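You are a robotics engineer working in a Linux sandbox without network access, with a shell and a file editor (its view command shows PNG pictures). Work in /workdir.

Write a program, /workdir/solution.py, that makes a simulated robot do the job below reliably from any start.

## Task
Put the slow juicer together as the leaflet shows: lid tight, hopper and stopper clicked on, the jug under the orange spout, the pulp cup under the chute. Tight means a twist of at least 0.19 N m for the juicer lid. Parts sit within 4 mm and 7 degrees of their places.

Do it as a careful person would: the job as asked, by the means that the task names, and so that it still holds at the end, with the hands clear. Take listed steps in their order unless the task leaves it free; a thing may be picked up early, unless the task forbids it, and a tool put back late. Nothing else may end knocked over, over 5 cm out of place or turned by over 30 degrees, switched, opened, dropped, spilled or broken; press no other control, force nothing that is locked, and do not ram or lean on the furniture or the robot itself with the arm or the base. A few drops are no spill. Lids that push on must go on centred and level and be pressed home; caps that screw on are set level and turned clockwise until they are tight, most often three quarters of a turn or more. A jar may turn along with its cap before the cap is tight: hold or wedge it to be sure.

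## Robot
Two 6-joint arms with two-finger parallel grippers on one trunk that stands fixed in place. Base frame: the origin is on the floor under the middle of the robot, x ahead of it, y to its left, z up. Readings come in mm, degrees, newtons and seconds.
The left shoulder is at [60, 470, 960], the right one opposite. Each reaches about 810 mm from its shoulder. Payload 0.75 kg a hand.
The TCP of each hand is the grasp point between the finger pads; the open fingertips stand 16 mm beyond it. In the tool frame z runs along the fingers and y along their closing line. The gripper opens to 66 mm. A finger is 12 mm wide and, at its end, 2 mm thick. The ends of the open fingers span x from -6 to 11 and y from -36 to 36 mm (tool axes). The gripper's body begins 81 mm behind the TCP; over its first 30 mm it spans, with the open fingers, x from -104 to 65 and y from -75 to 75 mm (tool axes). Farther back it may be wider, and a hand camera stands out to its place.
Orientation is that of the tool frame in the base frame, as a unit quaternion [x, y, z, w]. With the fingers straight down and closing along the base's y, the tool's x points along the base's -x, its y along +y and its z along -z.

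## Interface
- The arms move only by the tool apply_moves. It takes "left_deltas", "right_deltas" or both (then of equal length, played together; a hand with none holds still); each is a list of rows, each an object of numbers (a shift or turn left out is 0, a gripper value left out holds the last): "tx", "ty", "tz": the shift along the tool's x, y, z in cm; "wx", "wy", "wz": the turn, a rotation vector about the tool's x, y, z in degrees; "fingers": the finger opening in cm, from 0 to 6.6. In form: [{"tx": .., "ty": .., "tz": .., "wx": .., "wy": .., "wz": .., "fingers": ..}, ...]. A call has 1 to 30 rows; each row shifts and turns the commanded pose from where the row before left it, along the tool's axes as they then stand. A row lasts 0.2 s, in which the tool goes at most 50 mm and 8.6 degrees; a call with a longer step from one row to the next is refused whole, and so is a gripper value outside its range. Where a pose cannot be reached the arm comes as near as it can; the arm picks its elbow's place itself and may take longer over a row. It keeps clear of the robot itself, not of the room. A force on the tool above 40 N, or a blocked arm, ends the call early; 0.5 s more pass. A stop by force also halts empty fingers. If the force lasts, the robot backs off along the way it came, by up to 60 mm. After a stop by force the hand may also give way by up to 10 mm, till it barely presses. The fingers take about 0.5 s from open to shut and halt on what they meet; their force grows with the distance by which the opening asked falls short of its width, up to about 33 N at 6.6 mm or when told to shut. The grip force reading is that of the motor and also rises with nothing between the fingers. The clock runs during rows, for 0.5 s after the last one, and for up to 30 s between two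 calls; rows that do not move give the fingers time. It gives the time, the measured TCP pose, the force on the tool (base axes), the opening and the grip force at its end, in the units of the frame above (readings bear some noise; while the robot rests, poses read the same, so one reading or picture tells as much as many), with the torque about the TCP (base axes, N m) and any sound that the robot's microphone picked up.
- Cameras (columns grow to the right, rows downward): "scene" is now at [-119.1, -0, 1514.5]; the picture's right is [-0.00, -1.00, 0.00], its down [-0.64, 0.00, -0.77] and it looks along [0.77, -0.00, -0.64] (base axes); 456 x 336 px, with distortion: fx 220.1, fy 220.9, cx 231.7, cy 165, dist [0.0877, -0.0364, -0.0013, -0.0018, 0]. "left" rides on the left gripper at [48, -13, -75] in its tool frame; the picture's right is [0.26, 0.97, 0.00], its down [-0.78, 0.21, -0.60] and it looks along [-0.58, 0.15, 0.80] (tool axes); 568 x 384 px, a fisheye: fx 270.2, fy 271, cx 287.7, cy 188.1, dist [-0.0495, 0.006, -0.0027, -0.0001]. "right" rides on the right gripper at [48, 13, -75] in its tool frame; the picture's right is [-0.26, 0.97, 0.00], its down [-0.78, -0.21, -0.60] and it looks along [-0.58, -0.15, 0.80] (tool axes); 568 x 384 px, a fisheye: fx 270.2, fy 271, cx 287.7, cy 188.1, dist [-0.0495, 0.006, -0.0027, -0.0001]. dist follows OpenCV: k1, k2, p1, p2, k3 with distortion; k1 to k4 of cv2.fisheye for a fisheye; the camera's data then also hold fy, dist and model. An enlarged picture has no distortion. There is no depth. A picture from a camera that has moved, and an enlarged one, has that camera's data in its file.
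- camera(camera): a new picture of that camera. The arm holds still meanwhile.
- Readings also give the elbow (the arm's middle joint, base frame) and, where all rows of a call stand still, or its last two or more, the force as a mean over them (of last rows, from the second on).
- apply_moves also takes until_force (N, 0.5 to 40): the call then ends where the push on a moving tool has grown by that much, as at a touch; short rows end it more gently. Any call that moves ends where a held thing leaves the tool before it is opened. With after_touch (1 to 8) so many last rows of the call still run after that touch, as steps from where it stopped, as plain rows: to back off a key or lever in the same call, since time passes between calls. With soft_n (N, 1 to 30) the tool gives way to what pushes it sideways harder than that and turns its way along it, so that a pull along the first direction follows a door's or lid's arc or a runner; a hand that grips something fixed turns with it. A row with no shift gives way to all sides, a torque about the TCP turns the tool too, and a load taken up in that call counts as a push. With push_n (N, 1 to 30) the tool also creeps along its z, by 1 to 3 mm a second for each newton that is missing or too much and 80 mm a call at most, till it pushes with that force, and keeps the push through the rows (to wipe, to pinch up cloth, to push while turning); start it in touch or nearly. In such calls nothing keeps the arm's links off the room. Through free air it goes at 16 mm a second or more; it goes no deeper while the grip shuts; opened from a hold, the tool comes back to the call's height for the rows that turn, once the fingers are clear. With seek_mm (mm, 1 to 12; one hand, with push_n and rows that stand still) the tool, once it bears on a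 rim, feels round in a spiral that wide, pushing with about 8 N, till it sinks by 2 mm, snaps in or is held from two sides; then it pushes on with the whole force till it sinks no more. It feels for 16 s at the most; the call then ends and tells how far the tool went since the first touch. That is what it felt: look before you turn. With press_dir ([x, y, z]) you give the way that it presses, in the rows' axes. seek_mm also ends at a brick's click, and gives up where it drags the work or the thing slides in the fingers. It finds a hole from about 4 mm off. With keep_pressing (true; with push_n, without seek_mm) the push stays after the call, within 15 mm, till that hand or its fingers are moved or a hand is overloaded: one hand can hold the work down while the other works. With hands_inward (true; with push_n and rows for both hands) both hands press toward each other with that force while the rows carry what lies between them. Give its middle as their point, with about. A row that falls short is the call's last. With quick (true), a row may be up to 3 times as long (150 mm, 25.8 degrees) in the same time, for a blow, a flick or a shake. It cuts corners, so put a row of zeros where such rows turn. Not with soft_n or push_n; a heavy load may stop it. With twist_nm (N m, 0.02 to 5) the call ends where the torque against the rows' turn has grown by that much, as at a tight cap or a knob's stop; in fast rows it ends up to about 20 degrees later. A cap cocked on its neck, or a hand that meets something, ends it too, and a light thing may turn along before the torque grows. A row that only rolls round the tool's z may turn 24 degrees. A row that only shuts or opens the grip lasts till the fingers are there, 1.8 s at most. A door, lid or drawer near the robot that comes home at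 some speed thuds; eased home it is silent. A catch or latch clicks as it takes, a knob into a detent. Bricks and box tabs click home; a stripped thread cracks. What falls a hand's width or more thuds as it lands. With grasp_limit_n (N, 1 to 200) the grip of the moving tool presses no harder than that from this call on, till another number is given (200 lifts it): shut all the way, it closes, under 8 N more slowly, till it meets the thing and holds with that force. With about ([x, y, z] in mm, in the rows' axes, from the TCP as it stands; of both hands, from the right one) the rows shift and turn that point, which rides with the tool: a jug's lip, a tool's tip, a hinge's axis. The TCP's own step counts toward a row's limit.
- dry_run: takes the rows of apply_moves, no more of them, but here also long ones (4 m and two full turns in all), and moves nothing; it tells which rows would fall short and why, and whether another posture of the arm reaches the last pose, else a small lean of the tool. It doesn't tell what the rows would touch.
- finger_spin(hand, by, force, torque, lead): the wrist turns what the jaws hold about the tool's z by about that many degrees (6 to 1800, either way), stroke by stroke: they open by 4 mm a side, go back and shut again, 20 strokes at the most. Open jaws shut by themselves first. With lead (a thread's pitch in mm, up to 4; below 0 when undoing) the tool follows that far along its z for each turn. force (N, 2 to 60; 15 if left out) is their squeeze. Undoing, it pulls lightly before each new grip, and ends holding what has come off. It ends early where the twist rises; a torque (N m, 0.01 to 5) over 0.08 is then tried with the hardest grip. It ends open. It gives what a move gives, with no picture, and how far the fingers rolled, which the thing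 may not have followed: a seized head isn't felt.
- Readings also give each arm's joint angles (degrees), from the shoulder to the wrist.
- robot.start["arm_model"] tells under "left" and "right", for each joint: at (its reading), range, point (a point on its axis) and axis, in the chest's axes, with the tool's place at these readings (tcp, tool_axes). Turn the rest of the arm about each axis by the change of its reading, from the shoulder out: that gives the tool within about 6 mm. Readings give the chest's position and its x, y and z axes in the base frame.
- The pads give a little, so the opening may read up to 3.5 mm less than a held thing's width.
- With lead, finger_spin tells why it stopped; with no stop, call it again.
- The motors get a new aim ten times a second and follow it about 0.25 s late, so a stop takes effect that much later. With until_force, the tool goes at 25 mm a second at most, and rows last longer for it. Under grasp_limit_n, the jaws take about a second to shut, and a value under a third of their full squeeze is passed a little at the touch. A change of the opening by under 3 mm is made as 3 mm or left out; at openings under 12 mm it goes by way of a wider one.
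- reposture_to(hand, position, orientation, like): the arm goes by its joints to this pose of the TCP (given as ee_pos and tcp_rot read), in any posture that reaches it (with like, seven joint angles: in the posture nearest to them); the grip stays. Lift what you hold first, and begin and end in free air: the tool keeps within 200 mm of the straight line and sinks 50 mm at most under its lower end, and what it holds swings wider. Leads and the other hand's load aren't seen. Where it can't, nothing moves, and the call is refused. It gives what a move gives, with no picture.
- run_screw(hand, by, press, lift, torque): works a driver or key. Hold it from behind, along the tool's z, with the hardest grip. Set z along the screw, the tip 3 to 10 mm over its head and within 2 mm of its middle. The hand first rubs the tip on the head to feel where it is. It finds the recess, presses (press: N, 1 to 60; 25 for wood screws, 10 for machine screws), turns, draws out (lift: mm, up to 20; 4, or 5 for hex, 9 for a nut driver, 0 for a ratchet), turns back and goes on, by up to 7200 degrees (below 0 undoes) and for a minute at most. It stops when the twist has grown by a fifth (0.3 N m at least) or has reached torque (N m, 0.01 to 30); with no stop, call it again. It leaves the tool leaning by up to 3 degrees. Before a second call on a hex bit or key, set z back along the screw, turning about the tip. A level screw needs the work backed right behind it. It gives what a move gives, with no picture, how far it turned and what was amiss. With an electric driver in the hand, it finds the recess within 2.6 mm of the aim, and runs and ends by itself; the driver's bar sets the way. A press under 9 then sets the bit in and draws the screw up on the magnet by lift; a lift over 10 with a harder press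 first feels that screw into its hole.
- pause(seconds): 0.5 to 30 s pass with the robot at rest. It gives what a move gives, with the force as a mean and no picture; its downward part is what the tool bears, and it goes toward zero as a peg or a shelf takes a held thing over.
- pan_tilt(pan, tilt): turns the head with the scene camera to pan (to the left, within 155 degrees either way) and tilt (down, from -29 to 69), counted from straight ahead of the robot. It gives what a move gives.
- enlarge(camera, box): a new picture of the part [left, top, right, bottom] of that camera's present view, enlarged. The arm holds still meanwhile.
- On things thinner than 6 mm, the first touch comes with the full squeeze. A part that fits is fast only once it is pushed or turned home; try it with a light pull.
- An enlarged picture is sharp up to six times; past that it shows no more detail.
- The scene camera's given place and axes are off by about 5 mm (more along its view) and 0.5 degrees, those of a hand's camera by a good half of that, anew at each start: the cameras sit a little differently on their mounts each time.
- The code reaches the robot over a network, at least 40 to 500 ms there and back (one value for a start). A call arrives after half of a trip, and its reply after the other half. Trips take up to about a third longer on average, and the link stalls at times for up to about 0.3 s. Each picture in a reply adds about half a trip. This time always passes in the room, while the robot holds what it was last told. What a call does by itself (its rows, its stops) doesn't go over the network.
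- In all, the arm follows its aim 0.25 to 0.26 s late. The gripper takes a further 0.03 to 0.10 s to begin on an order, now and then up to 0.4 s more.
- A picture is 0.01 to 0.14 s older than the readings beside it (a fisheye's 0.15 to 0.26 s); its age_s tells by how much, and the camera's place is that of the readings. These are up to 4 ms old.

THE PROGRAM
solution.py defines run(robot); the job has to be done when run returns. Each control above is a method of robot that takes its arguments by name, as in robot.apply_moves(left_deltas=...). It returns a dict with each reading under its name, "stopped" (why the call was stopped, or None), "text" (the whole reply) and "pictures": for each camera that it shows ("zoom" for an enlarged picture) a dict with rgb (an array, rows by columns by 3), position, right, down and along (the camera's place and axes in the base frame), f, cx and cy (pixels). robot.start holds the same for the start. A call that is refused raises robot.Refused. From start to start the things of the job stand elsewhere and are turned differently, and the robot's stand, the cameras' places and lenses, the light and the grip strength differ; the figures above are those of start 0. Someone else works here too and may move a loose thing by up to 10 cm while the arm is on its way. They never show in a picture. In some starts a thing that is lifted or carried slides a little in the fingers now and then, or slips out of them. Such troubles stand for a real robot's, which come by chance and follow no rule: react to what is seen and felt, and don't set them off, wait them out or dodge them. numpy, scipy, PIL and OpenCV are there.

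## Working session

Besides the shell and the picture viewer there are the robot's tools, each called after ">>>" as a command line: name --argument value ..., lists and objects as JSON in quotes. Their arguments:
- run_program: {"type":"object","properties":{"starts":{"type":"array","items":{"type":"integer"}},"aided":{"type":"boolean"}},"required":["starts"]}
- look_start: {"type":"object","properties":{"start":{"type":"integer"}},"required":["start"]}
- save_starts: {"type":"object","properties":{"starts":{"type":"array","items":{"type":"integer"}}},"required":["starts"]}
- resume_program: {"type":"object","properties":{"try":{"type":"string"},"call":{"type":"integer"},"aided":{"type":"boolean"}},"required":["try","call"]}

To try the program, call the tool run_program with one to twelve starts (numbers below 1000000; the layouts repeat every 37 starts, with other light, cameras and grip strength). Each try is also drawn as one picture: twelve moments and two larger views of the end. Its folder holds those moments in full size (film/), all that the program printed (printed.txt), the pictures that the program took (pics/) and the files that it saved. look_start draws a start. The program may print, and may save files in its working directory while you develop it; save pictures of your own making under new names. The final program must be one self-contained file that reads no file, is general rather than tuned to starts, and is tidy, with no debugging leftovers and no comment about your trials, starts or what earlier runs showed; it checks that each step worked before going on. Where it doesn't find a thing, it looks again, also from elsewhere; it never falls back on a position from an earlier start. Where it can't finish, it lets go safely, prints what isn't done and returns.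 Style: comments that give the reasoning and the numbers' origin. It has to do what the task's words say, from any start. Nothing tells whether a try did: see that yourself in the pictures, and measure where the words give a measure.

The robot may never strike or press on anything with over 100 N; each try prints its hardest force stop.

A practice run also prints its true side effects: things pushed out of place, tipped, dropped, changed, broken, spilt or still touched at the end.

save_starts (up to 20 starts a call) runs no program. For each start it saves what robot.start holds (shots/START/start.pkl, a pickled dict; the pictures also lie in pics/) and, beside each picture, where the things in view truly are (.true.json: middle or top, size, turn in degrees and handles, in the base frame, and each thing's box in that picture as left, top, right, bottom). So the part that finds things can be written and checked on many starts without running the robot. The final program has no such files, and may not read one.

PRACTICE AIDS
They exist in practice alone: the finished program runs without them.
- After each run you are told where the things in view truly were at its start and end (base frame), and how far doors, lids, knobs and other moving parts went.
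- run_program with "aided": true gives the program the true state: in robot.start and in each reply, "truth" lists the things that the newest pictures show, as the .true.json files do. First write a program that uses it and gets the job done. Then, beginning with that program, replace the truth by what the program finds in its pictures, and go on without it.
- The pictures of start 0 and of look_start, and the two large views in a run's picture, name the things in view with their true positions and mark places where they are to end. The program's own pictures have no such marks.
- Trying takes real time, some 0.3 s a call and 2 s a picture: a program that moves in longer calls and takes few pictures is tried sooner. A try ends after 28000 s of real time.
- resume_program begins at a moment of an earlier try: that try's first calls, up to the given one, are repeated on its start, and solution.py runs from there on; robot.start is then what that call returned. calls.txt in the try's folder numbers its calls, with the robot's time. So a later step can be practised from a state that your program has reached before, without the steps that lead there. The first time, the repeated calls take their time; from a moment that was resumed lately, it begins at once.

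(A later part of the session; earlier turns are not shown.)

```bash
cd /workdir; cat src/e_plan.py src/f_moves.py harness.py exp.py solution.py dbg.py lst.py
```

```text
from src.d_eyes import *
# ----------------------------------------------------------------------------
# Planning: clearance, ways through the air, and how to take and set down a part.
# ----------------------------------------------------------------------------

PAD = np.array([2.0, 0, 10])  # the middle of the fingers' contact, in the tool frame
TURNS = np.arange(0, 360, 15)


def hand_points(opening):
    return np.vstack([HAND.skin(14)] + [FINGERS[s].skin(5) + (0, s * opening / 2, 0) for s in FINGERS])


def strain(q):
    """How awkward a posture is: a stretched elbow jerks, and joints near their ends leave no room to correct."""
    over = np.maximum(np.array([-140, -50, 50, -40, 35, -140]) - q, 0) + np.maximum(q - [140, 65, 140, 40, 105, 140], 0)
    return np.sum((over / [15, 10, 16, 45, 15, 18]) ** 2, -1) + (q[..., 3] / 70) ** 2


@dataclass
class Transfer:
    """One way to take a part and set it down."""

    arm: Arm
    grasp: np.ndarray   # the tool in the part's frame
    turn: float         # by how much the part ends turned about its axis from the goal's pose
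    cost: float


class Planner:
    def __init__(self, arms, things):
        self.arms, self.things = arms, things

    def obstacles(self, arm, skip=()):
        out = [(b.shape, b.pose) for b in self.things.values() if b.known and b.parent is not arm and b.name not in skip]
        for other in self.arms:
            if other is not arm:
                out += [(HAND, other.pose), (other.limbs(), np.eye(4))] + [(f.shape, f.pose) for f in other.fingers.values()]
        return out + [(LEAFLET, self.things["board"].pose)]

    def room(self, P, obstacles, most=40):
        """The least distance of each set of points (sets, n, 3) from the table and the obstacles, up to `most`."""
        least = np.minimum(P[..., 2] - self.things["board"].pose[2, 3], most)
        for shape, M in obstacles:
            Q = apply(inv(M), P.reshape(-1, 3)).reshape(P.shape)
            near = np.all((Q > shape.box[0] - most) & (Q < shape.box[1] + most), -1)
            if near.any():
                least[near] = np.minimum(least[near], shape.dist(Q[near]))
        return least.min(-1)

    def clearance(self, arm, q, points, obstacles):
        """The same for the forearm and for points that ride on the tool, at each of a stack of readings."""
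        frames = arm.frames(q)
        forearm = apply(frames[2], np.linspace(0, arm.links[1], 8)[:, None] * UP)
        return np.minimum(self.room(apply(arm.true(q), points), obstacles), self.room(forearm, obstacles, 85) - 45)

    def route(self, arm, goal):
        """A way to the readings `goal`: up, across and down, as low as keeps 25 mm from everything."""
        points, obstacles = hand_points(arm.opening)[::2], self.obstacles(arm)
        if arm.held:
            points = np.vstack([points, apply(arm.held.relative, arm.held.shape.skin(9))])
        ends = self.clearance(arm, np.array([arm.q, goal]), points, obstacles)

        def raised(q, mm):
            H = arm.true(q)
            straight, fine = arm.reading_for(shifted(H, mm * UP))
            swing = np.degrees(mm / max(norm(H[:2, 3] - arm.shoulder[:2]), 250))
            return straight if fine and straight[2] > 30 else np.clip(q + [0, -swing, 0, 0, swing, 0], arm.LOW, arm.HIGH)

        best, lifts = None, (0, 30, 60, 100, 150, 210)
        for a, b in sorted(itertools.product(lifts, lifts), key=sum):
            if best and best[0] < 0.25 * (a + b):
                break
            corners = [arm.q, raised(arm.q, a / 2), raised(arm.q, a), raised(goal, b), raised(goal, b / 2), goal]
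            q = np.vstack([np.linspace(u, v, int(stride(arm.tool(u), arm.tool(v)) / 18) + 2)[1:]
                           for u, v in zip(corners, corners[1:])])
            place = arm.tool(np.vstack([arm.q, q]))[:, :3, 3]
            gone = np.cumsum(norm(np.diff(place, axis=0)))
            wanted = np.minimum(np.minimum(ends[0] + 0.2 * gone, ends[1] + 0.2 * (gone[-1] - gone)), 25)
            free = self.clearance(arm, q, points, obstacles)
            cost = 0.25 * (a + b) + 12 * np.maximum(wanted - free, 0).max()
            if np.all(free > 0.5 * wanted - 2) and (best is None or cost < best[0]):
                best = cost, corners[1:]
        if best is None:
            raise Trouble(f"no free way for the {arm.side} hand")
        return best[1]

    @staticmethod
    def holds(part):
        """Tool poses in the part's frame (variant, turn round its axis), and what speaks against each variant.

        The fingers close across the wall or the axis; the hand may pitch about that line. Pitched forward, its
        camera looks in under the part and the arm reaches farther.
        """
        pitches = np.arange(-70, 71, 10) if part.radius else np.arange(-100, 101, 10)
        variants = [(side, pitch) for side in ((1, -1) if part.radius else (1,)) for pitch in pitches]
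        poses = [pose(p=(0, side * part.radius, part.height)) @ hinge(0, -side * part.taper) @ hinge(1, 180 - pitch)
                 @ pose(p=-PAD) for side, pitch in variants]
        return spin(TURNS) @ np.array(poses)[:, None], np.array([((pitch - 20) / 30) ** 2 for _, pitch in variants])

    @staticmethod
    def way_in(M):
        """A standing or leaning part is come at along its axis, a lying one from above."""
        return M[:3, 2] if lean(M) < 40 else UP

    def transfer(self, arm, name, start, goal, seated, wish=None):
        """The best way for this arm to bring a part from the pose start to the pose goal, or None.

        A round part may be turned freely on the way, and so may any that is not to be seated.
        """
        part, shape = PARTS[name], SHAPES[name]
        holds, awkward = self.holds(part)
        (drop, lead), others = (part.drop, part.lead) if seated else (0, 0), self.obstacles(arm, skip=[name])
        readings, costs = [], []
        for M, rises in ((start, (0, 12, 30, 55)), (goal, np.linspace(drop, lead + 15, 4))):
            q, fine = arm.reading_for(np.array([shifted(M @ holds, r * self.way_in(M)) for r in rises]))
            readings.append(q)
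            costs.append(np.where(fine.all(0), (strain(q[0]) + strain(q[-1])) / 2, np.inf))
        turned = wrap(TURNS[None] - TURNS[:, None], part.period or 1)
        keyed = np.where(turned == 0, 0, np.inf) if seated else np.zeros(turned.shape)
        total = awkward[:, None, None] + costs[0][:, :, None] + costs[1][:, None, :] + keyed
        if wish:
            total += wish(holds)[:, :, None]
        total += (np.abs(readings[0][0][:, :, None, 5] - readings[1][0][:, None, :, 5]) / 150) ** 2
        hands = hand_points(min(part.width + 24, 66)), hand_points(part.width + 10)

        @functools.cache
        def tightness(end, variant, turn):
            """The cost of want of room at one end."""
            if shape.dist(apply(holds[variant, turn], hands[0])).min() < 2:
                return np.inf
            free = self.clearance(arm, readings[end][:, variant, turn], hands[end], others).min()
            return np.inf if free < 0.5 else 0 if end and drop else (max(10 - free, 0) / 4) ** 2

        best = None
        for k in np.argsort(total, axis=None):
            variant, a, b = np.unravel_index(k, total.shape)
            cost, bound = total[variant, a, b], best.cost if best else 1e3
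            if cost >= bound:
                break
            if cost + tightness(0, variant, a) < bound:
                cost += tightness(0, variant, a) + tightness(1, variant, b)
                if cost < bound:
                    best = Transfer(arm, holds[variant, a], TURNS[b] - TURNS[a], cost)
        return best

    def stroke(self, arm):
        """The best way for this arm to turn the lid: its cost, the hold, and the turns between which it can swing."""
        lid, (holds, _) = self.things["lid"].pose, self.holds(PARTS["lid"])
        points, others, best = hand_points(66), self.obstacles(arm, skip=["lid"]), (np.inf, None, None)
        for hold in holds[10:17]:  # pitched by 0 to 60 degrees
            q, fine = arm.reading_for(lid @ hold)
            cost = np.where(fine & (self.clearance(arm, q, points, others) > 6), strain(q), np.inf)
            for first, count in itertools.product(range(len(TURNS)), range(4, 12)):
                k = (first - np.arange(count + 1)) % len(TURNS)
                if np.abs(np.diff(q[k], axis=0)).max() < 40:
                    option = cost[k].max() + 30 / count, hold[first], TURNS[count]
                    best = min(best, option, key=lambda o: o[0])
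        return best
from src.e_plan import *
# ----------------------------------------------------------------------------
# Handling
# ----------------------------------------------------------------------------

class Hands:
    def __init__(self, robot):
        self.robot, self.belief = robot, Belief()
        self.arms = [Arm(robot, side, self.belief) for side in ("left", "right")]
        self.things = {name: Body(self.belief, name, shape) for name, shape in SHAPES.items()}
        self.eyes = Eyes(robot, self.belief, self.arms, self.things)
        self.planner = Planner(self.arms, self.things)

    def home(self, arm):
        """The readings at which an arm is out of the way and its camera has the juicer in view from the side."""
        side = np.sign(arm.shoulder[1])
        return arm.angles(pose(p=(310, 500 * side, 1060)) @ spin(-88 * side) @ hinge(1, 142))[0]

    def move(self, arm, path, pace=30, **options):
        cut = arm.run(path, pace, **options)
        if cut:
            raise Trouble(f"the {arm.side} arm was stopped: {cut}")

    def travel(self, arm, H):
        goal, fine = arm.reading_for(H)
        if not fine:
            raise Trouble(f"the {arm.side} hand cannot reach")
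        self.move(arm, self.planner.route(arm, goal), 25 if arm.held else 40)

    def rest(self, arm):
        if np.abs(arm.q - self.home(arm)).max() > 3:
            self.move(arm, self.planner.route(arm, self.home(arm)), 40)

    def look(self, arm, point, aside=False):
        """Looks at a place with the hand's camera and the head's and, if asked, with the idle hand's from the side."""
        if arm.held:
            arm.held.shake(six(0.3, 0.4), PAD)
        views = [self.eyes.picture(arm.camera), self.eyes.zoom(self.eyes.head, point, 260)]
        views += [self.eyes.zoom(other.camera, point, 260) for other in self.arms if aside and other is not arm]
        return self.eyes.register(*views)

    def trim(self, arm, H, point, within, **options):
        """Brings a point that rides on the tool over its place. Shoulder and elbow jerk, so they are left as they stick."""
        for _ in range(4):
            if norm(arm.miss(H, point)[:2]) < within:
                break
            self.move(arm, [arm.steer(H, point, [0, 3, 4, 5])], 8, **options)
"""Practice only: call counting, checkpoints, overlays, truth."""
import sys, io, os
sys.path.insert(0,'/workdir')
from dbg import *
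import src.b_parts as BP
KEYS={**{id(s):('S',n) for n,s in BP.SHAPES.items()},**{id(s):('F',n) for n,s in BP.FINGERS.items()}}
STD=('t:','chest','head','left joints','right joints')+tuple(h+'_'+k for h in('left','right') for k in('ee_pos','tcp_rot','wrist_force','mean force','torque','finger_gap','finger_force','joint angles','elbow'))
class Tap:
    def __init__(s,robot,n=0):
        s.robot,s.n,s.start,s.Refused=robot,n,robot.start,robot.Refused
        s.truth=truths(robot.start.get('truth')); s.last=robot.start; s.verbose=False; s.log=[]
    def __getattr__(s,name):
        def call(**kw):
            s.n+=1; r=getattr(s.robot,name)(**kw)
            s.truth.update(truths(r.get('truth')))
            if 't' in r and 'left_ee_pos' in r: s.last=r
            extra=[l for l in r['text'].split('\n') if l and not l.startswith(STD)]
            if name not in('camera','enlarge') and (extra or r['stopped']): print(f'   [{s.n}] {name}',r['stopped'],extra)
            return r
        return call
def save(job,tag):
    class P(pickle.Pickler):
        def persistent_id(s,o):
            if o is job.robot: return ('R',0)
            return KEYS.get(id(o))
    with open(f'ck_{tag}.pkl','wb') as f: pickle.dump(job.robot.n,f); P(f).dump(job)
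    print(f'== checkpoint {tag} at call {job.robot.n} t={job.robot.last.get("t")}')
def keep(job,views):
    class P(pickle.Pickler):
        def persistent_id(s,o):
            if o is job.robot: return ('R',0)
            if isinstance(o,View): 
                return ('V',{**o.lens,'rgb':np.uint8(np.round(o.lens['rgb']))},o.pose,o.on_camera,o.camera.name if o.camera else None) if o in views else ('V',{**o.lens,'rgb':np.zeros_like(o.lens['rgb'][...,:1],shape=(1,1,3)),'size':o.size},o.pose,o.on_camera,o.camera.name if o.camera else None)
            return KEYS.get(id(o))
    with open(f'look{job.robot.n:04d}.pkl','wb') as f: P(f).dump((job,views,job.robot.truth))
def fetch(path):
    made=[]
    class U(pickle.Unpickler):
        def persistent_load(s,k):
            if k[0]=='V':
                v=View(k[1]); v.pose,v.on_camera=k[2],k[3]; v.size=k[1].get('size',v.size); made.append((v,k[4])); return v
            return None if k[0]=='R' else (BP.SHAPES if k[0]=='S' else BP.FINGERS)[k[1]]
    job,views,truth=U(open(path,'rb')).load()
    cams={'scene':job.eyes.head,**{a.side:a.camera for a in job.arms}}
    for v,c in made: v.camera=cams.get(c)
    class R: pass
    job.robot=R(); job.robot.truth=truth
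    return job,views
def load(robot,path):
    with open(path,'rb') as f:
        tap=Tap(robot,pickle.load(f))
        class U(pickle.Unpickler):
            def persistent_load(s,k): return tap if k[0]=='R' else (BP.SHAPES if k[0]=='S' else BP.FINGERS)[k[1]]
        return U(f).load()
def spy(job):
    "save an overlay of every registration"
    import src.d_eyes as DE
    if hasattr(DE.Eyes,'plain'): return
    DE.Eyes.plain=DE.Eyes.register
    def register(self,*views,**kw):
        if os.environ.get('KEEP','1')=='1': keep(job,views)
        out=self.plain(*views,**kw)
        ims=[overlay(self,v,1.0) for v in views]
        mont(ims,f'v{self.robot.n:04d}.jpg',min(len(ims),3))
        return out
    DE.Eyes.register=register
def from_truth(job):
    T=job.robot.truth
    for n,b in job.things.items():
        if n in T: b.put(truepose(T[n]),[.7,.7,.2,.1,.1,.5] if n in('motor','board') else [2,2,.3,.3,.3,2])
def err(job,n):
    b=job.things[n]; t=job.robot.truth.get(n)
    if t is None: return ''
    M=b.pose; c=apply(M,b.shape.middle*[0,0,1]+{'jug':(-16,0,0),'bowl':(0,-6,0)}.get(n,(0,0,0)))
    return f'{n}: est-true {(c-t["centre"]).round(1)} lean {lean(M):.1f}/{t["tilt"]} yaw {yaw(M):.1f}/{wrap(t["yaw"]+90):.0f} foot {M[2,3]:.1f}/{t["foot_top_z"][0]} sup {b.support:.2f}'
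def state(a): return f'gap {a.opening} grip {a.reply[a.side+"_finger_force"]} F {a.force} q {a.q.round(1)}'

def watch_runs():
    "log every arm.run for the friction statistics"
    import src.c_arm as CA
    if hasattr(CA.Arm,'plain'): return
    CA.Arm.plain=CA.Arm.run
    def run(self,path,*a,**k):
        q0,w0=self.q.copy(),self.aim.copy(); out=self.plain(path,*a,**k)
        with open('runs.txt','a') as f: print(self.robot.n,self.side,int(k.get('touching',False)),*np.r_[q0,w0,path[-1],self.q,self.bias,self.drag].round(3),file=f)
        return out
    CA.Arm.run=run
watch_runs()
def watch_sends():
    import src.c_arm as CA
    if hasattr(CA.Arm,'plainsend'): return
    CA.Arm.plainsend=CA.Arm.send
    def send(self,rows,**k):
        out=self.plainsend(rows,**k)
        with open('sends.txt','a') as f: print(self.robot.n,int(self.side=='left'),int(self.held is not None),len(rows),*np.r_[self.aim,self.q,self.force,self.reply[self.side+'_torque'],self.reply[self.side+'_joint angles']].round(3),file=f)
        return out
    CA.Arm.send=send
watch_sends()
from harness import *
from src.f_moves import *
def slip(J,t,name):
    G=inv(J.things[name].relative); return f'slip {(apply(G,PAD)-apply(t.grasp,PAD)).round(1)} {rotvec(t.grasp[:3,:3].T@G[:3,:3]).round(1)}'
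def plan(J,name,sides=('left','right')):
    part=PARTS[name]
    ts=[J.planner.transfer(a,name,J.things[name].pose,J.things[part.base].pose@pose(p=part.seat),True) for a in J.arms if a.side in sides]
    t=min([t for t in ts if t],key=lambda t:t.cost); print(name,t.arm.side,t.cost,t.turn); return t
def pick(J,t,name,**kw):
    arm,body,part=t.arm,J.things[name],PARTS[name]
    at=lambda h: shifted(body.pose@t.grasp,h*J.planner.way_in(body.pose))
    for o in J.arms:
        if o is not arm and not kw.get('stay'): J.rest(o)
    arm.grip(min(part.width+24,66))
    J.travel(arm,at(50))
    for h in (18,0):
        J.look(arm,apply(body.pose,body.shape.middle)); print('  ',J.robot.n,err(J,name))
        J.move(arm,arm.line(at(h)),12); print('   miss',arm.miss(at(h),PAD))
    J.trim(arm,at(0),PAD,0.8); print('   trimmed',arm.miss(at(0),PAD))
    arm.grip(0,4); print('   shut',state(arm))
    body.put(body.pose,six(0,0),arm); arm.held=body; body.shake(six(1,2),PAD)
    J.move(arm,arm.line(shifted(arm.pose,45*UP)),10); body.shake(six(1,3),PAD)
    J.look(arm,apply(body.pose,body.shape.middle)); print('  ',J.robot.n,err(J,name),slip(J,t,name),state(arm))
def hover(J,t,name):
    arm,body,part=t.arm,J.things[name],PARTS[name]; base=J.things[part.base]
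    goal=lambda: base.pose@pose(p=part.seat)@spin(t.turn)
    at=lambda h: goal()@pose(p=h*UP)@inv(body.relative)
    foot=lambda: body.relative[:3,3]
    J.travel(arm,at(part.lead+28)); body.shake(six(1,2),PAD)
    J.look(arm,body.pose[:3,3],True); print('  ',J.robot.n,err(J,name),slip(J,t,name))
    h=part.lead+7
    J.move(arm,arm.line(at(h)),10); print('   miss',arm.miss(at(h),foot()))
    for k in range(2):
        J.look(arm,body.pose[:3,3],True); print('  ',J.robot.n,err(J,name),slip(J,t,name),arm.miss(at(h),foot()))
        J.trim(arm,at(h),foot(),0.35); print('   trimmed',J.robot.n,arm.miss(at(h),foot()))
def tools(J,t,name):
    arm,body,part=t.arm,J.things[name],PARTS[name]; base=J.things[part.base]
    goal=lambda: base.pose@pose(p=part.seat)@spin(t.turn)
    at=lambda h: goal()@pose(p=h*UP)@inv(body.relative)
    foot=lambda: body.relative[:3,3]
    return arm,body,base,goal,at,foot
def tr(J,*names):
    return ' | '.join(f"{n} {t['centre']} tilt {t['tilt']} yaw {wrap(t['yaw']+90):.0f} z {t['foot_top_z']}" for n in names for t in [J.robot.truth[n]])
TIP=np.array([3.6,0,16.])
def finger_at(arm,p,pitch,turn=0):
    az=np.degrees(np.arctan2(*(p-arm.shoulder)[1::-1]))+turn
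    return pose(p=p)@spin(az)@hinge(1,180-pitch)@pose(p=-TIP)
def down(arm): return [float(v) for v in -arm.pose[2,:3]]
def steady(J,arm,name,wish):
    body,part=J.things[name],PARTS[name]
    t=J.planner.transfer(arm,name,body.pose,body.pose,False,wish); print('steady',t.cost,apply(t.grasp,PAD))
    at=lambda h: shifted(body.pose@t.grasp,h*UP)
    arm.grip(part.width+24); J.travel(arm,at(45))
    for h in (18,0):
        J.look(arm,apply(body.pose,body.shape.middle)); print('  ',J.robot.n,err(J,name))
        J.move(arm,arm.line(at(h)),12); print('   miss',arm.miss(at(h),PAD))
    J.trim(arm,at(0),PAD,0.5); print('   trimmed',arm.miss(at(0),PAD))
    arm.grip(0,4); print('   shut',state(arm))
import sys; sys.path.insert(0,'/workdir')
from exp import *
def run(robot):
    J=Hands(Tap(robot)); L,R=J.arms; robot=J.robot; E=J.eyes
    for a in J.arms: a.grip(66); J.move(a,[J.home(a)],40)
    E.aim_head(55)
    views=[E.panorama()]+[E.picture(a.camera) for a in J.arms]
    keep(J,views); cv2.imwrite('pano.jpg',views[0].lens['rgb'][:,:,::-1])
    for a in J.arms:
        s=np.sign(a.shoulder[1])
        J.move(a,[a.angles(pose(p=(480,330*s,1060))@hinge(1,160))[0]],40)
    views=[E.picture(a.camera) for a in J.arms]
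    keep(J,views); mont([v.lens['rgb'][:,:,::-1].copy() for v in views],'above.jpg',2)
from src.d_eyes import *
import pickle,time
from mont import mont
np.set_printoptions(precision=2,suppress=True,linewidth=200)
def truepose(t):
    n=t['name'].split()[-1]
    M=pose(rot([0,0,t['yaw']+90]),t['centre'])
    M=M@pose(p=(*dict(jug=(16,0),bowl=(0,6)).get(n,(0,0)),0)); M[2,3]=t['foot_top_z'][0]
    return M
def truths(T): return {t['name'].split()[-1]:t for t in T or [] if 'foot_top_z' in t}
def overlay(eyes,view,scale=1.5,flip=None,gamma=0.75):
    rgb=(255*(view.lens['rgb']/255.)**gamma).astype(np.uint8)
    im=cv2.resize(np.ascontiguousarray(rgb[:,:,::-1]),None,fx=scale,fy=scale,interpolation=cv2.INTER_CUBIC)
    for v,b,X,N in eyes.sights([view]):
        M=b.pose; X=apply(M,X); hit=edge_pull(view,X,N@M[:3,:3].T,X[0],2.5)[2]
        for (u,w),h in zip((view.project(X)+0.5)*scale-0.5,hit):
            cv2.circle(im,(int(round(u*16)),int(round(w*16))),15,(0,255,0) if h>0.3 else (0,0,255),-1,cv2.LINE_AA,4)
    return im[::-1,::-1].copy() if (view.camera.name!='scene' if flip is None else flip) else im
import json,glob,pickle,sys
def truth(s):
    T={}
    for c in ['scene','left','right']:
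        for t in json.load(open(f'shots/{s}/pics/000_{c}.true.json'))['things']: T[t['name']]=t
    return T
if __name__=='__main__':
  for s in map(int,sys.argv[1:]):
    T=truth(s)
    m=T['juicer motor']['centre']
    print(s, 'motor',m, '; '.join(f"{n.split()[-1]} {int(t['centre'][0]-m[0])},{int(t['centre'][1]-m[1])},{int(t['foot_top_z'][0])} y{int(t['yaw'])}" + (f" TILT{t['tilt']}" if t['tilt'] else '') if 'foot_top_z' in t else str(t) for n,t in sorted(T.items(), key=lambda x:x[0].split()[-1]) if 'motor' not in n))
```

View /workdir/runs/027_start7/pano.jpg

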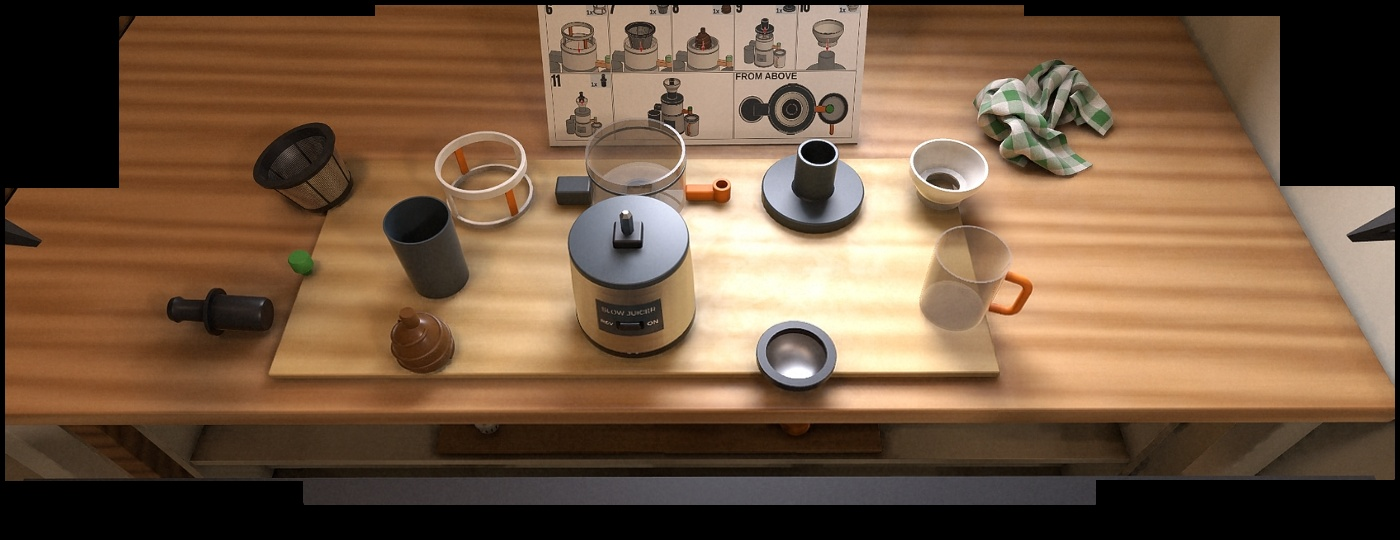

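```bash
cd /workdir; python3 lst.py $(seq 0 19); ls runs/027_start7; cat runs/027_start7/calls.txt | head -30; cat mont.py
```

```text
0 motor [421.0, -30.0, 838.0] auger 99,433,745 y-9; board 85,0,745 y-90; bowl 183,-1,757 y-90; cage 183,195,757 y-90; cup 58,262,757 y95; hopper 221,-381,757 y-13; jug 3,-353,757 y-24; lid 169,-227,757 y-166; pusher 9,433,745 y2; sieve 17,-164,757 y168; stopper -15,257,757 y-106; strainer 253,362,757 y53
1 motor [421.0, 120.0, 838.0] auger 65,370,757 y32; board 85,0,745 y-90; bowl 183,-1,757 y-90; cage 183,195,757 y-90; cup -30,330,757 y-90; hopper 148,-378,757 y144; jug -1,-388,757 y-113; lid 183,-215,757 y-90; pusher -19,246,757 y73; sieve 3,-171,757 y87; stopper -45,413,745 y28; strainer 183,335,757 y-90
2 motor [471.0, -80.0, 838.0] auger 55,222,757 y-90; board 85,0,745 y-90; bowl 183,-1,757 y-90; cage 197,189,757 y-95; cup -78,394,757 y-33; hopper 194,-380,757 y17; jug -70,-378,757 y-47; lid 162,-202,757 y-90; pusher -43,222,757 y-90; sieve -16,-175,757 y-171; stopper 29,422,743 y-4 TILT90; strainer 175,387,757 y71
3 motor [371.0, 20.0, 838.0] auger 55,222,757 y-90; board 85,0,745 y-90; bowl 183,-1,757 y-90; cage 183,195,757 y-90; cup -34,372,757 y170; hopper 199,-379,757 y-3; jug -5,-424,736 y-62 TILT17; lid 159,-210,757 y-99; pusher -43,222,757 y-90; sieve -42,-195,757 y-13; stopper 189,289,757 y102; strainer 195,380,757 y11
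4 motor [471.0, -30.0, 838.0] auger 49,432,745 y-85; board 85,0,745 y-90; bowl 183,-1,757 y-90; cage 183,195,757 y-90; cup -106,339,741 y70 TILT18; hopper 101,-361,757 y-149; jug -23,-331,757 y0; lid 183,-215,757 y-90; pusher -46,243,757 y141; sieve 8,-211,757 y-11; stopper 51,233,757 y-112; strainer 250,395,737 y-117 TILT14
5 motor [471.0, 70.0, 838.0] auger 72,235,757 y-178; board 85,0,745 y-90; bowl 183,-1,757 y-90; cage 183,195,757 y-90; cup 67,339,757 y167; hopper 131,-442,745 y130; jug -16,-371,757 y125; lid 183,-215,757 y-90; pusher -55,333,757 y-87; sieve -70,-171,757 y-133; stopper -46,412,745 y-159; strainer 205,375,757 y35
6 motor [371.0, 120.0, 838.0] auger 61,260,757 y82; bowl 183,-1,757 y-90; cage 183,195,757 y-90; cup -53,263,757 y129; hopper 155,-383,757 y52; jug 10,-373,757 y30; lid 183,-215,757 y-90; pusher -37,425,745 y-26; sieve -43,-165,757 y47; stopper 87,386,757 y-174; strainer 239,361,757 y-19; {'name': 'green towel', 'centre': [711.0, -418.0, 766.0], 'corners': [[610.0, -401.0, 767.0], [698.0, -523.0, 754.0], [810.0, -460.0, 759.0], [749.0, -342.0, 747.0]], 'top_z': 811.0, 'own_corners': [[751.0, -507.0, 746.0], [676.0, -505.0, 749.0], [621.0, -476.0, 748.0], [749.0, -342.0, 747.0]], 'lies_open': 0.21, 'box': [314, 167, 416, 262]}
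7 motor [421.0, 70.0, 838.0] auger -57,230,757 y-109; board 85,0,745 y-90; bowl 183,-1,757 y-90; cage 183,195,757 y-90; cup 50,234,757 y-98; hopper 187,-379,757 y15; jug -1,-377,757 y-25; lid 183,-215,757 y-90; pusher -10,470,733 y-33 TILT82; sieve -78,-175,757 y-44; stopper 60,396,757 y-111; strainer 196,417,735 y-152 TILT16
8 motor [421.0, 20.0, 838.0] auger 55,222,757 y-90; board 85,0,745 y-90; bowl 183,-1,757 y-90; cage 160,186,757 y85; cup 68,337,757 y24; hopper 128,-422,739 y5 TILT15; jug -26,-330,757 y-179; lid 183,-215,757 y-90; pusher -42,238,757 y-93; sieve 35,-218,757 y-90; stopper -19,407,745 y83; strainer 226,412,734 y-42 TILT16
9 motor [371.0, 20.0, 838.0] auger 55,222,757 y-90; board 85,0,745 y-90; bowl 183,-1,757 y-90; cage 183,195,757 y-90; cup -78,386,757 y-156; hopper 146,-398,757 y-55; jug -14,-344,757 y-38; lid 151,-223,757 y-99; pusher -50,266,757 y-141; sieve -47,-180,757 y128; stopper 17,314,757 y46; strainer 270,345,734 y-28 TILT17
10 motor [471.0, 70.0, 838.0] auger 55,222,757 y-90; board 85,0,745 y-90; bowl 183,-1,757 y-90; cage 183,195,757 y-90; cup -57,382,757 y92; hopper 203,-358,757 y-34; jug 25,-372,757 y-71; lid 183,-215,757 y-90; pusher -44,293,757 y-8; sieve -46,-233,757 y-69; stopper 116,319,757 y-84; strainer 148,419,739 y86 TILT15
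11 motor [421.0, 20.0, 838.0] auger 55,222,757 y-90; board 85,0,745 y-90; bowl 183,-1,757 y-90; cage 183,195,757 y-90; cup -9,380,757 y171; hopper 204,-376,757 y-106; jug -39,-421,742 y-104 TILT14; lid 183,-215,757 y-90; pusher 97,423,745 y-179; sieve 6,-185,757 y16; stopper -41,275,757 y28; strainer 273,375,736 y70 TILT14
12 motor [371.0, 120.0, 838.0] auger 55,222,757 y-90; board 85,0,745 y-90; bowl 183,-1,757 y-90; cage 183,195,757 y-90; cup -47,425,740 y38 TILT15; hopper 223,-378,757 y-88; jug 12,-363,757 y-12; lid 149,-203,757 y89; pusher -44,236,757 y79; sieve -6,-195,757 y36; stopper 41,356,757 y-179; strainer 244,391,737 y-53 TILT16; {'name': 'green towel', 'centre': [711.0, -418.0, 766.0], 'corners': [[610.0, -401.0, 767.0], [698.0, -523.0, 754.0], [810.0, -460.0, 759.0], [749.0, -342.0, 747.0]], 'top_z': 811.0, 'own_corners': [[751.0, -507.0, 746.0], [676.0, -505.0, 749.0], [621.0, -476.0, 748.0], [749.0, -342.0, 747.0]], 'lies_open': 0.21, 'box': [293, 185, 400, 278]}
13 motor [421.0, -30.0, 838.0] auger -36,430,742 y-108 TILT14; board 85,0,745 y-90; bowl 183,-1,757 y-90; cage 183,195,757 y-90; cup -64,260,757 y87; hopper 158,-433,737 y33 TILT12; jug -67,-359,757 y-92; lid 183,-215,757 y-90; pusher 146,372,757 y-179; sieve 2,-233,757 y176; stopper 157,432,745 y-133; strainer 275,342,737 y162 TILT14
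14 motor [421.0, 70.0, 838.0] auger 77,286,757 y177; board 85,0,745 y-90; bowl 183,-1,757 y-90; cage 183,195,757 y-90; cup -57,342,757 y66; hopper 110,-430,739 y14 TILT13; jug -69,-319,757 y-75; lid 157,-225,757 y67; pusher -30,240,757 y-133; sieve -25,-166,757 y-131; stopper 50,371,757 y-59; strainer 214,336,757 y99
15 motor [371.0, 70.0, 838.0] auger 81,225,757 y-176; board 85,0,745 y-90; bowl 183,-1,757 y-90; cage 183,195,757 y-90; cup -12,383,757 y41; hopper 138,-415,733 y146 TILT19; jug -69,-380,757 y1; lid 183,-215,757 y-90; pusher -43,222,757 y-90; sieve -76,-171,757 y-103; stopper -18,297,757 y34; strainer 199,367,757 y99
16 motor [421.0, -30.0, 838.0] auger 55,222,757 y-90; board 85,0,745 y-90; bowl 183,-1,757 y-90; cage 183,195,757 y-90; cup -69,342,757 y-122; hopper 225,-342,757 y3; jug -13,-365,757 y89; lid 183,-215,757 y-90; pusher -44,233,757 y98; sieve -40,-165,757 y-68; stopper 94,413,745 y22; strainer 272,358,739 y-176 TILT16
17 motor [421.0, -30.0, 838.0] auger 71,282,757 y156; bowl 183,-1,757 y-90; cage 183,195,757 y-90; cup -67,419,739 y119 TILT21; hopper 200,-373,757 y-169; jug -16,-379,757 y132; lid 183,-215,757 y-90; pusher -33,244,757 y128; sieve -81,-160,757 y162; stopper 144,420,745 y85; strainer 183,335,757 y-90
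18 motor [371.0, 20.0, 838.0] auger 55,222,757 y-90; board 85,0,745 y-90; bowl 183,-1,757 y-90; cage 183,195,757 y-90; cup -43,376,757 y17; hopper 215,-371,757 y-149; jug -63,-342,757 y-56; lid 183,-215,757 y-90; pusher -77,237,757 y104; sieve -22,-208,757 y89; stopper 86,301,757 y17; strainer 179,435,739 y-69 TILT11
19 motor [371.0, -30.0, 838.0] auger 55,222,757 y-90; board 85,0,745 y-90; bowl 183,-1,757 y-90; cage 183,195,757 y-90; cup 32,434,743 y-106 TILT12; hopper 158,-429,740 y82 TILT13; jug -23,-331,757 y0; lid 183,-215,757 y-90; pusher -60,242,757 y124; sieve 47,-199,757 y-121; stopper 271,301,738 y-153 TILT63; strainer 164,331,757 y95
above.jpg
calls.txt
film
film.png
look0016.pkl
look0020.pkl
pano.jpg
pics
printed.txt
runs.txt
sends.txt
solution.py
1 1.4 s apply_moves
2 6.2 s apply_moves
3 7.7 s apply_moves
4 12.6 s apply_moves
5 14.1 s pan_tilt
6 14.6 s camera
7 15.3 s enlarge
8 16.0 s enlarge
9 16.6 s enlarge
10 17.3 s enlarge
11 18.0 s enlarge
12 18.7 s enlarge
13 19.3 s enlarge
14 19.9 s enlarge
15 20.6 s camera
16 21.3 s camera
17 26.2 s apply_moves
18 30.8 s apply_moves
19 31.2 s camera
20 31.9 s camera
import sys, cv2, numpy as np
def mont(files, out, cols=2, scale=1.0, rot=False):
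    ims=[cv2.imread(f) if isinstance(f,str) else f for f in files]
    ims=[cv2.resize(i,None,fx=scale,fy=scale,interpolation=cv2.INTER_CUBIC if scale>1 else cv2.INTER_AREA) for i in ims]
    if rot: ims=[i[::-1,::-1].copy() for i in ims]
    for i,f in zip(ims,files):
        if isinstance(f,str): cv2.putText(i,f.split('/')[-1][:-4],(3,12),0,0.45,(0,255,255),1)
    h=max(i.shape[0] for i in ims); w=max(i.shape[1] for i in ims)
    rows=(len(ims)+cols-1)//cols
    M=np.zeros((rows*h,cols*w,3),np.uint8)
    for k,i in enumerate(ims):
        M[k//cols*h:k//cols*h+i.shape[0],k%cols*w:k%cols*w+i.shape[1]]=i
    cv2.imwrite(out,M)
if __name__=='__main__':
    mont(sys.argv[4:],sys.argv[1],int(sys.argv[2]),float(sys.argv[3]))
```

```bash
cd /workdir; sed -i 's/pose(p=(480,330\*s,1060))@hinge(1,160)/pose(p=(390,340*s,1085))@hinge(1,180)/' solution.py; cat solution.py; cp solution.py tmp/survey_data.py
```

```text
import sys; sys.path.insert(0,'/workdir')
from exp import *
def run(robot):
    J=Hands(Tap(robot)); L,R=J.arms; robot=J.robot; E=J.eyes
    for a in J.arms: a.grip(66); J.move(a,[J.home(a)],40)
    E.aim_head(55)
    views=[E.panorama()]+[E.picture(a.camera) for a in J.arms]
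    keep(J,views); cv2.imwrite('pano.jpg',views[0].lens['rgb'][:,:,::-1])
    for a in J.arms:
        s=np.sign(a.shoulder[1])
        J.move(a,[a.angles(pose(p=(390,340*s,1085))@hinge(1,180))[0]],40)
    views=[E.picture(a.camera) for a in J.arms]
    keep(J,views); mont([v.lens['rgb'][:,:,::-1].copy() for v in views],'above.jpg',2)
```

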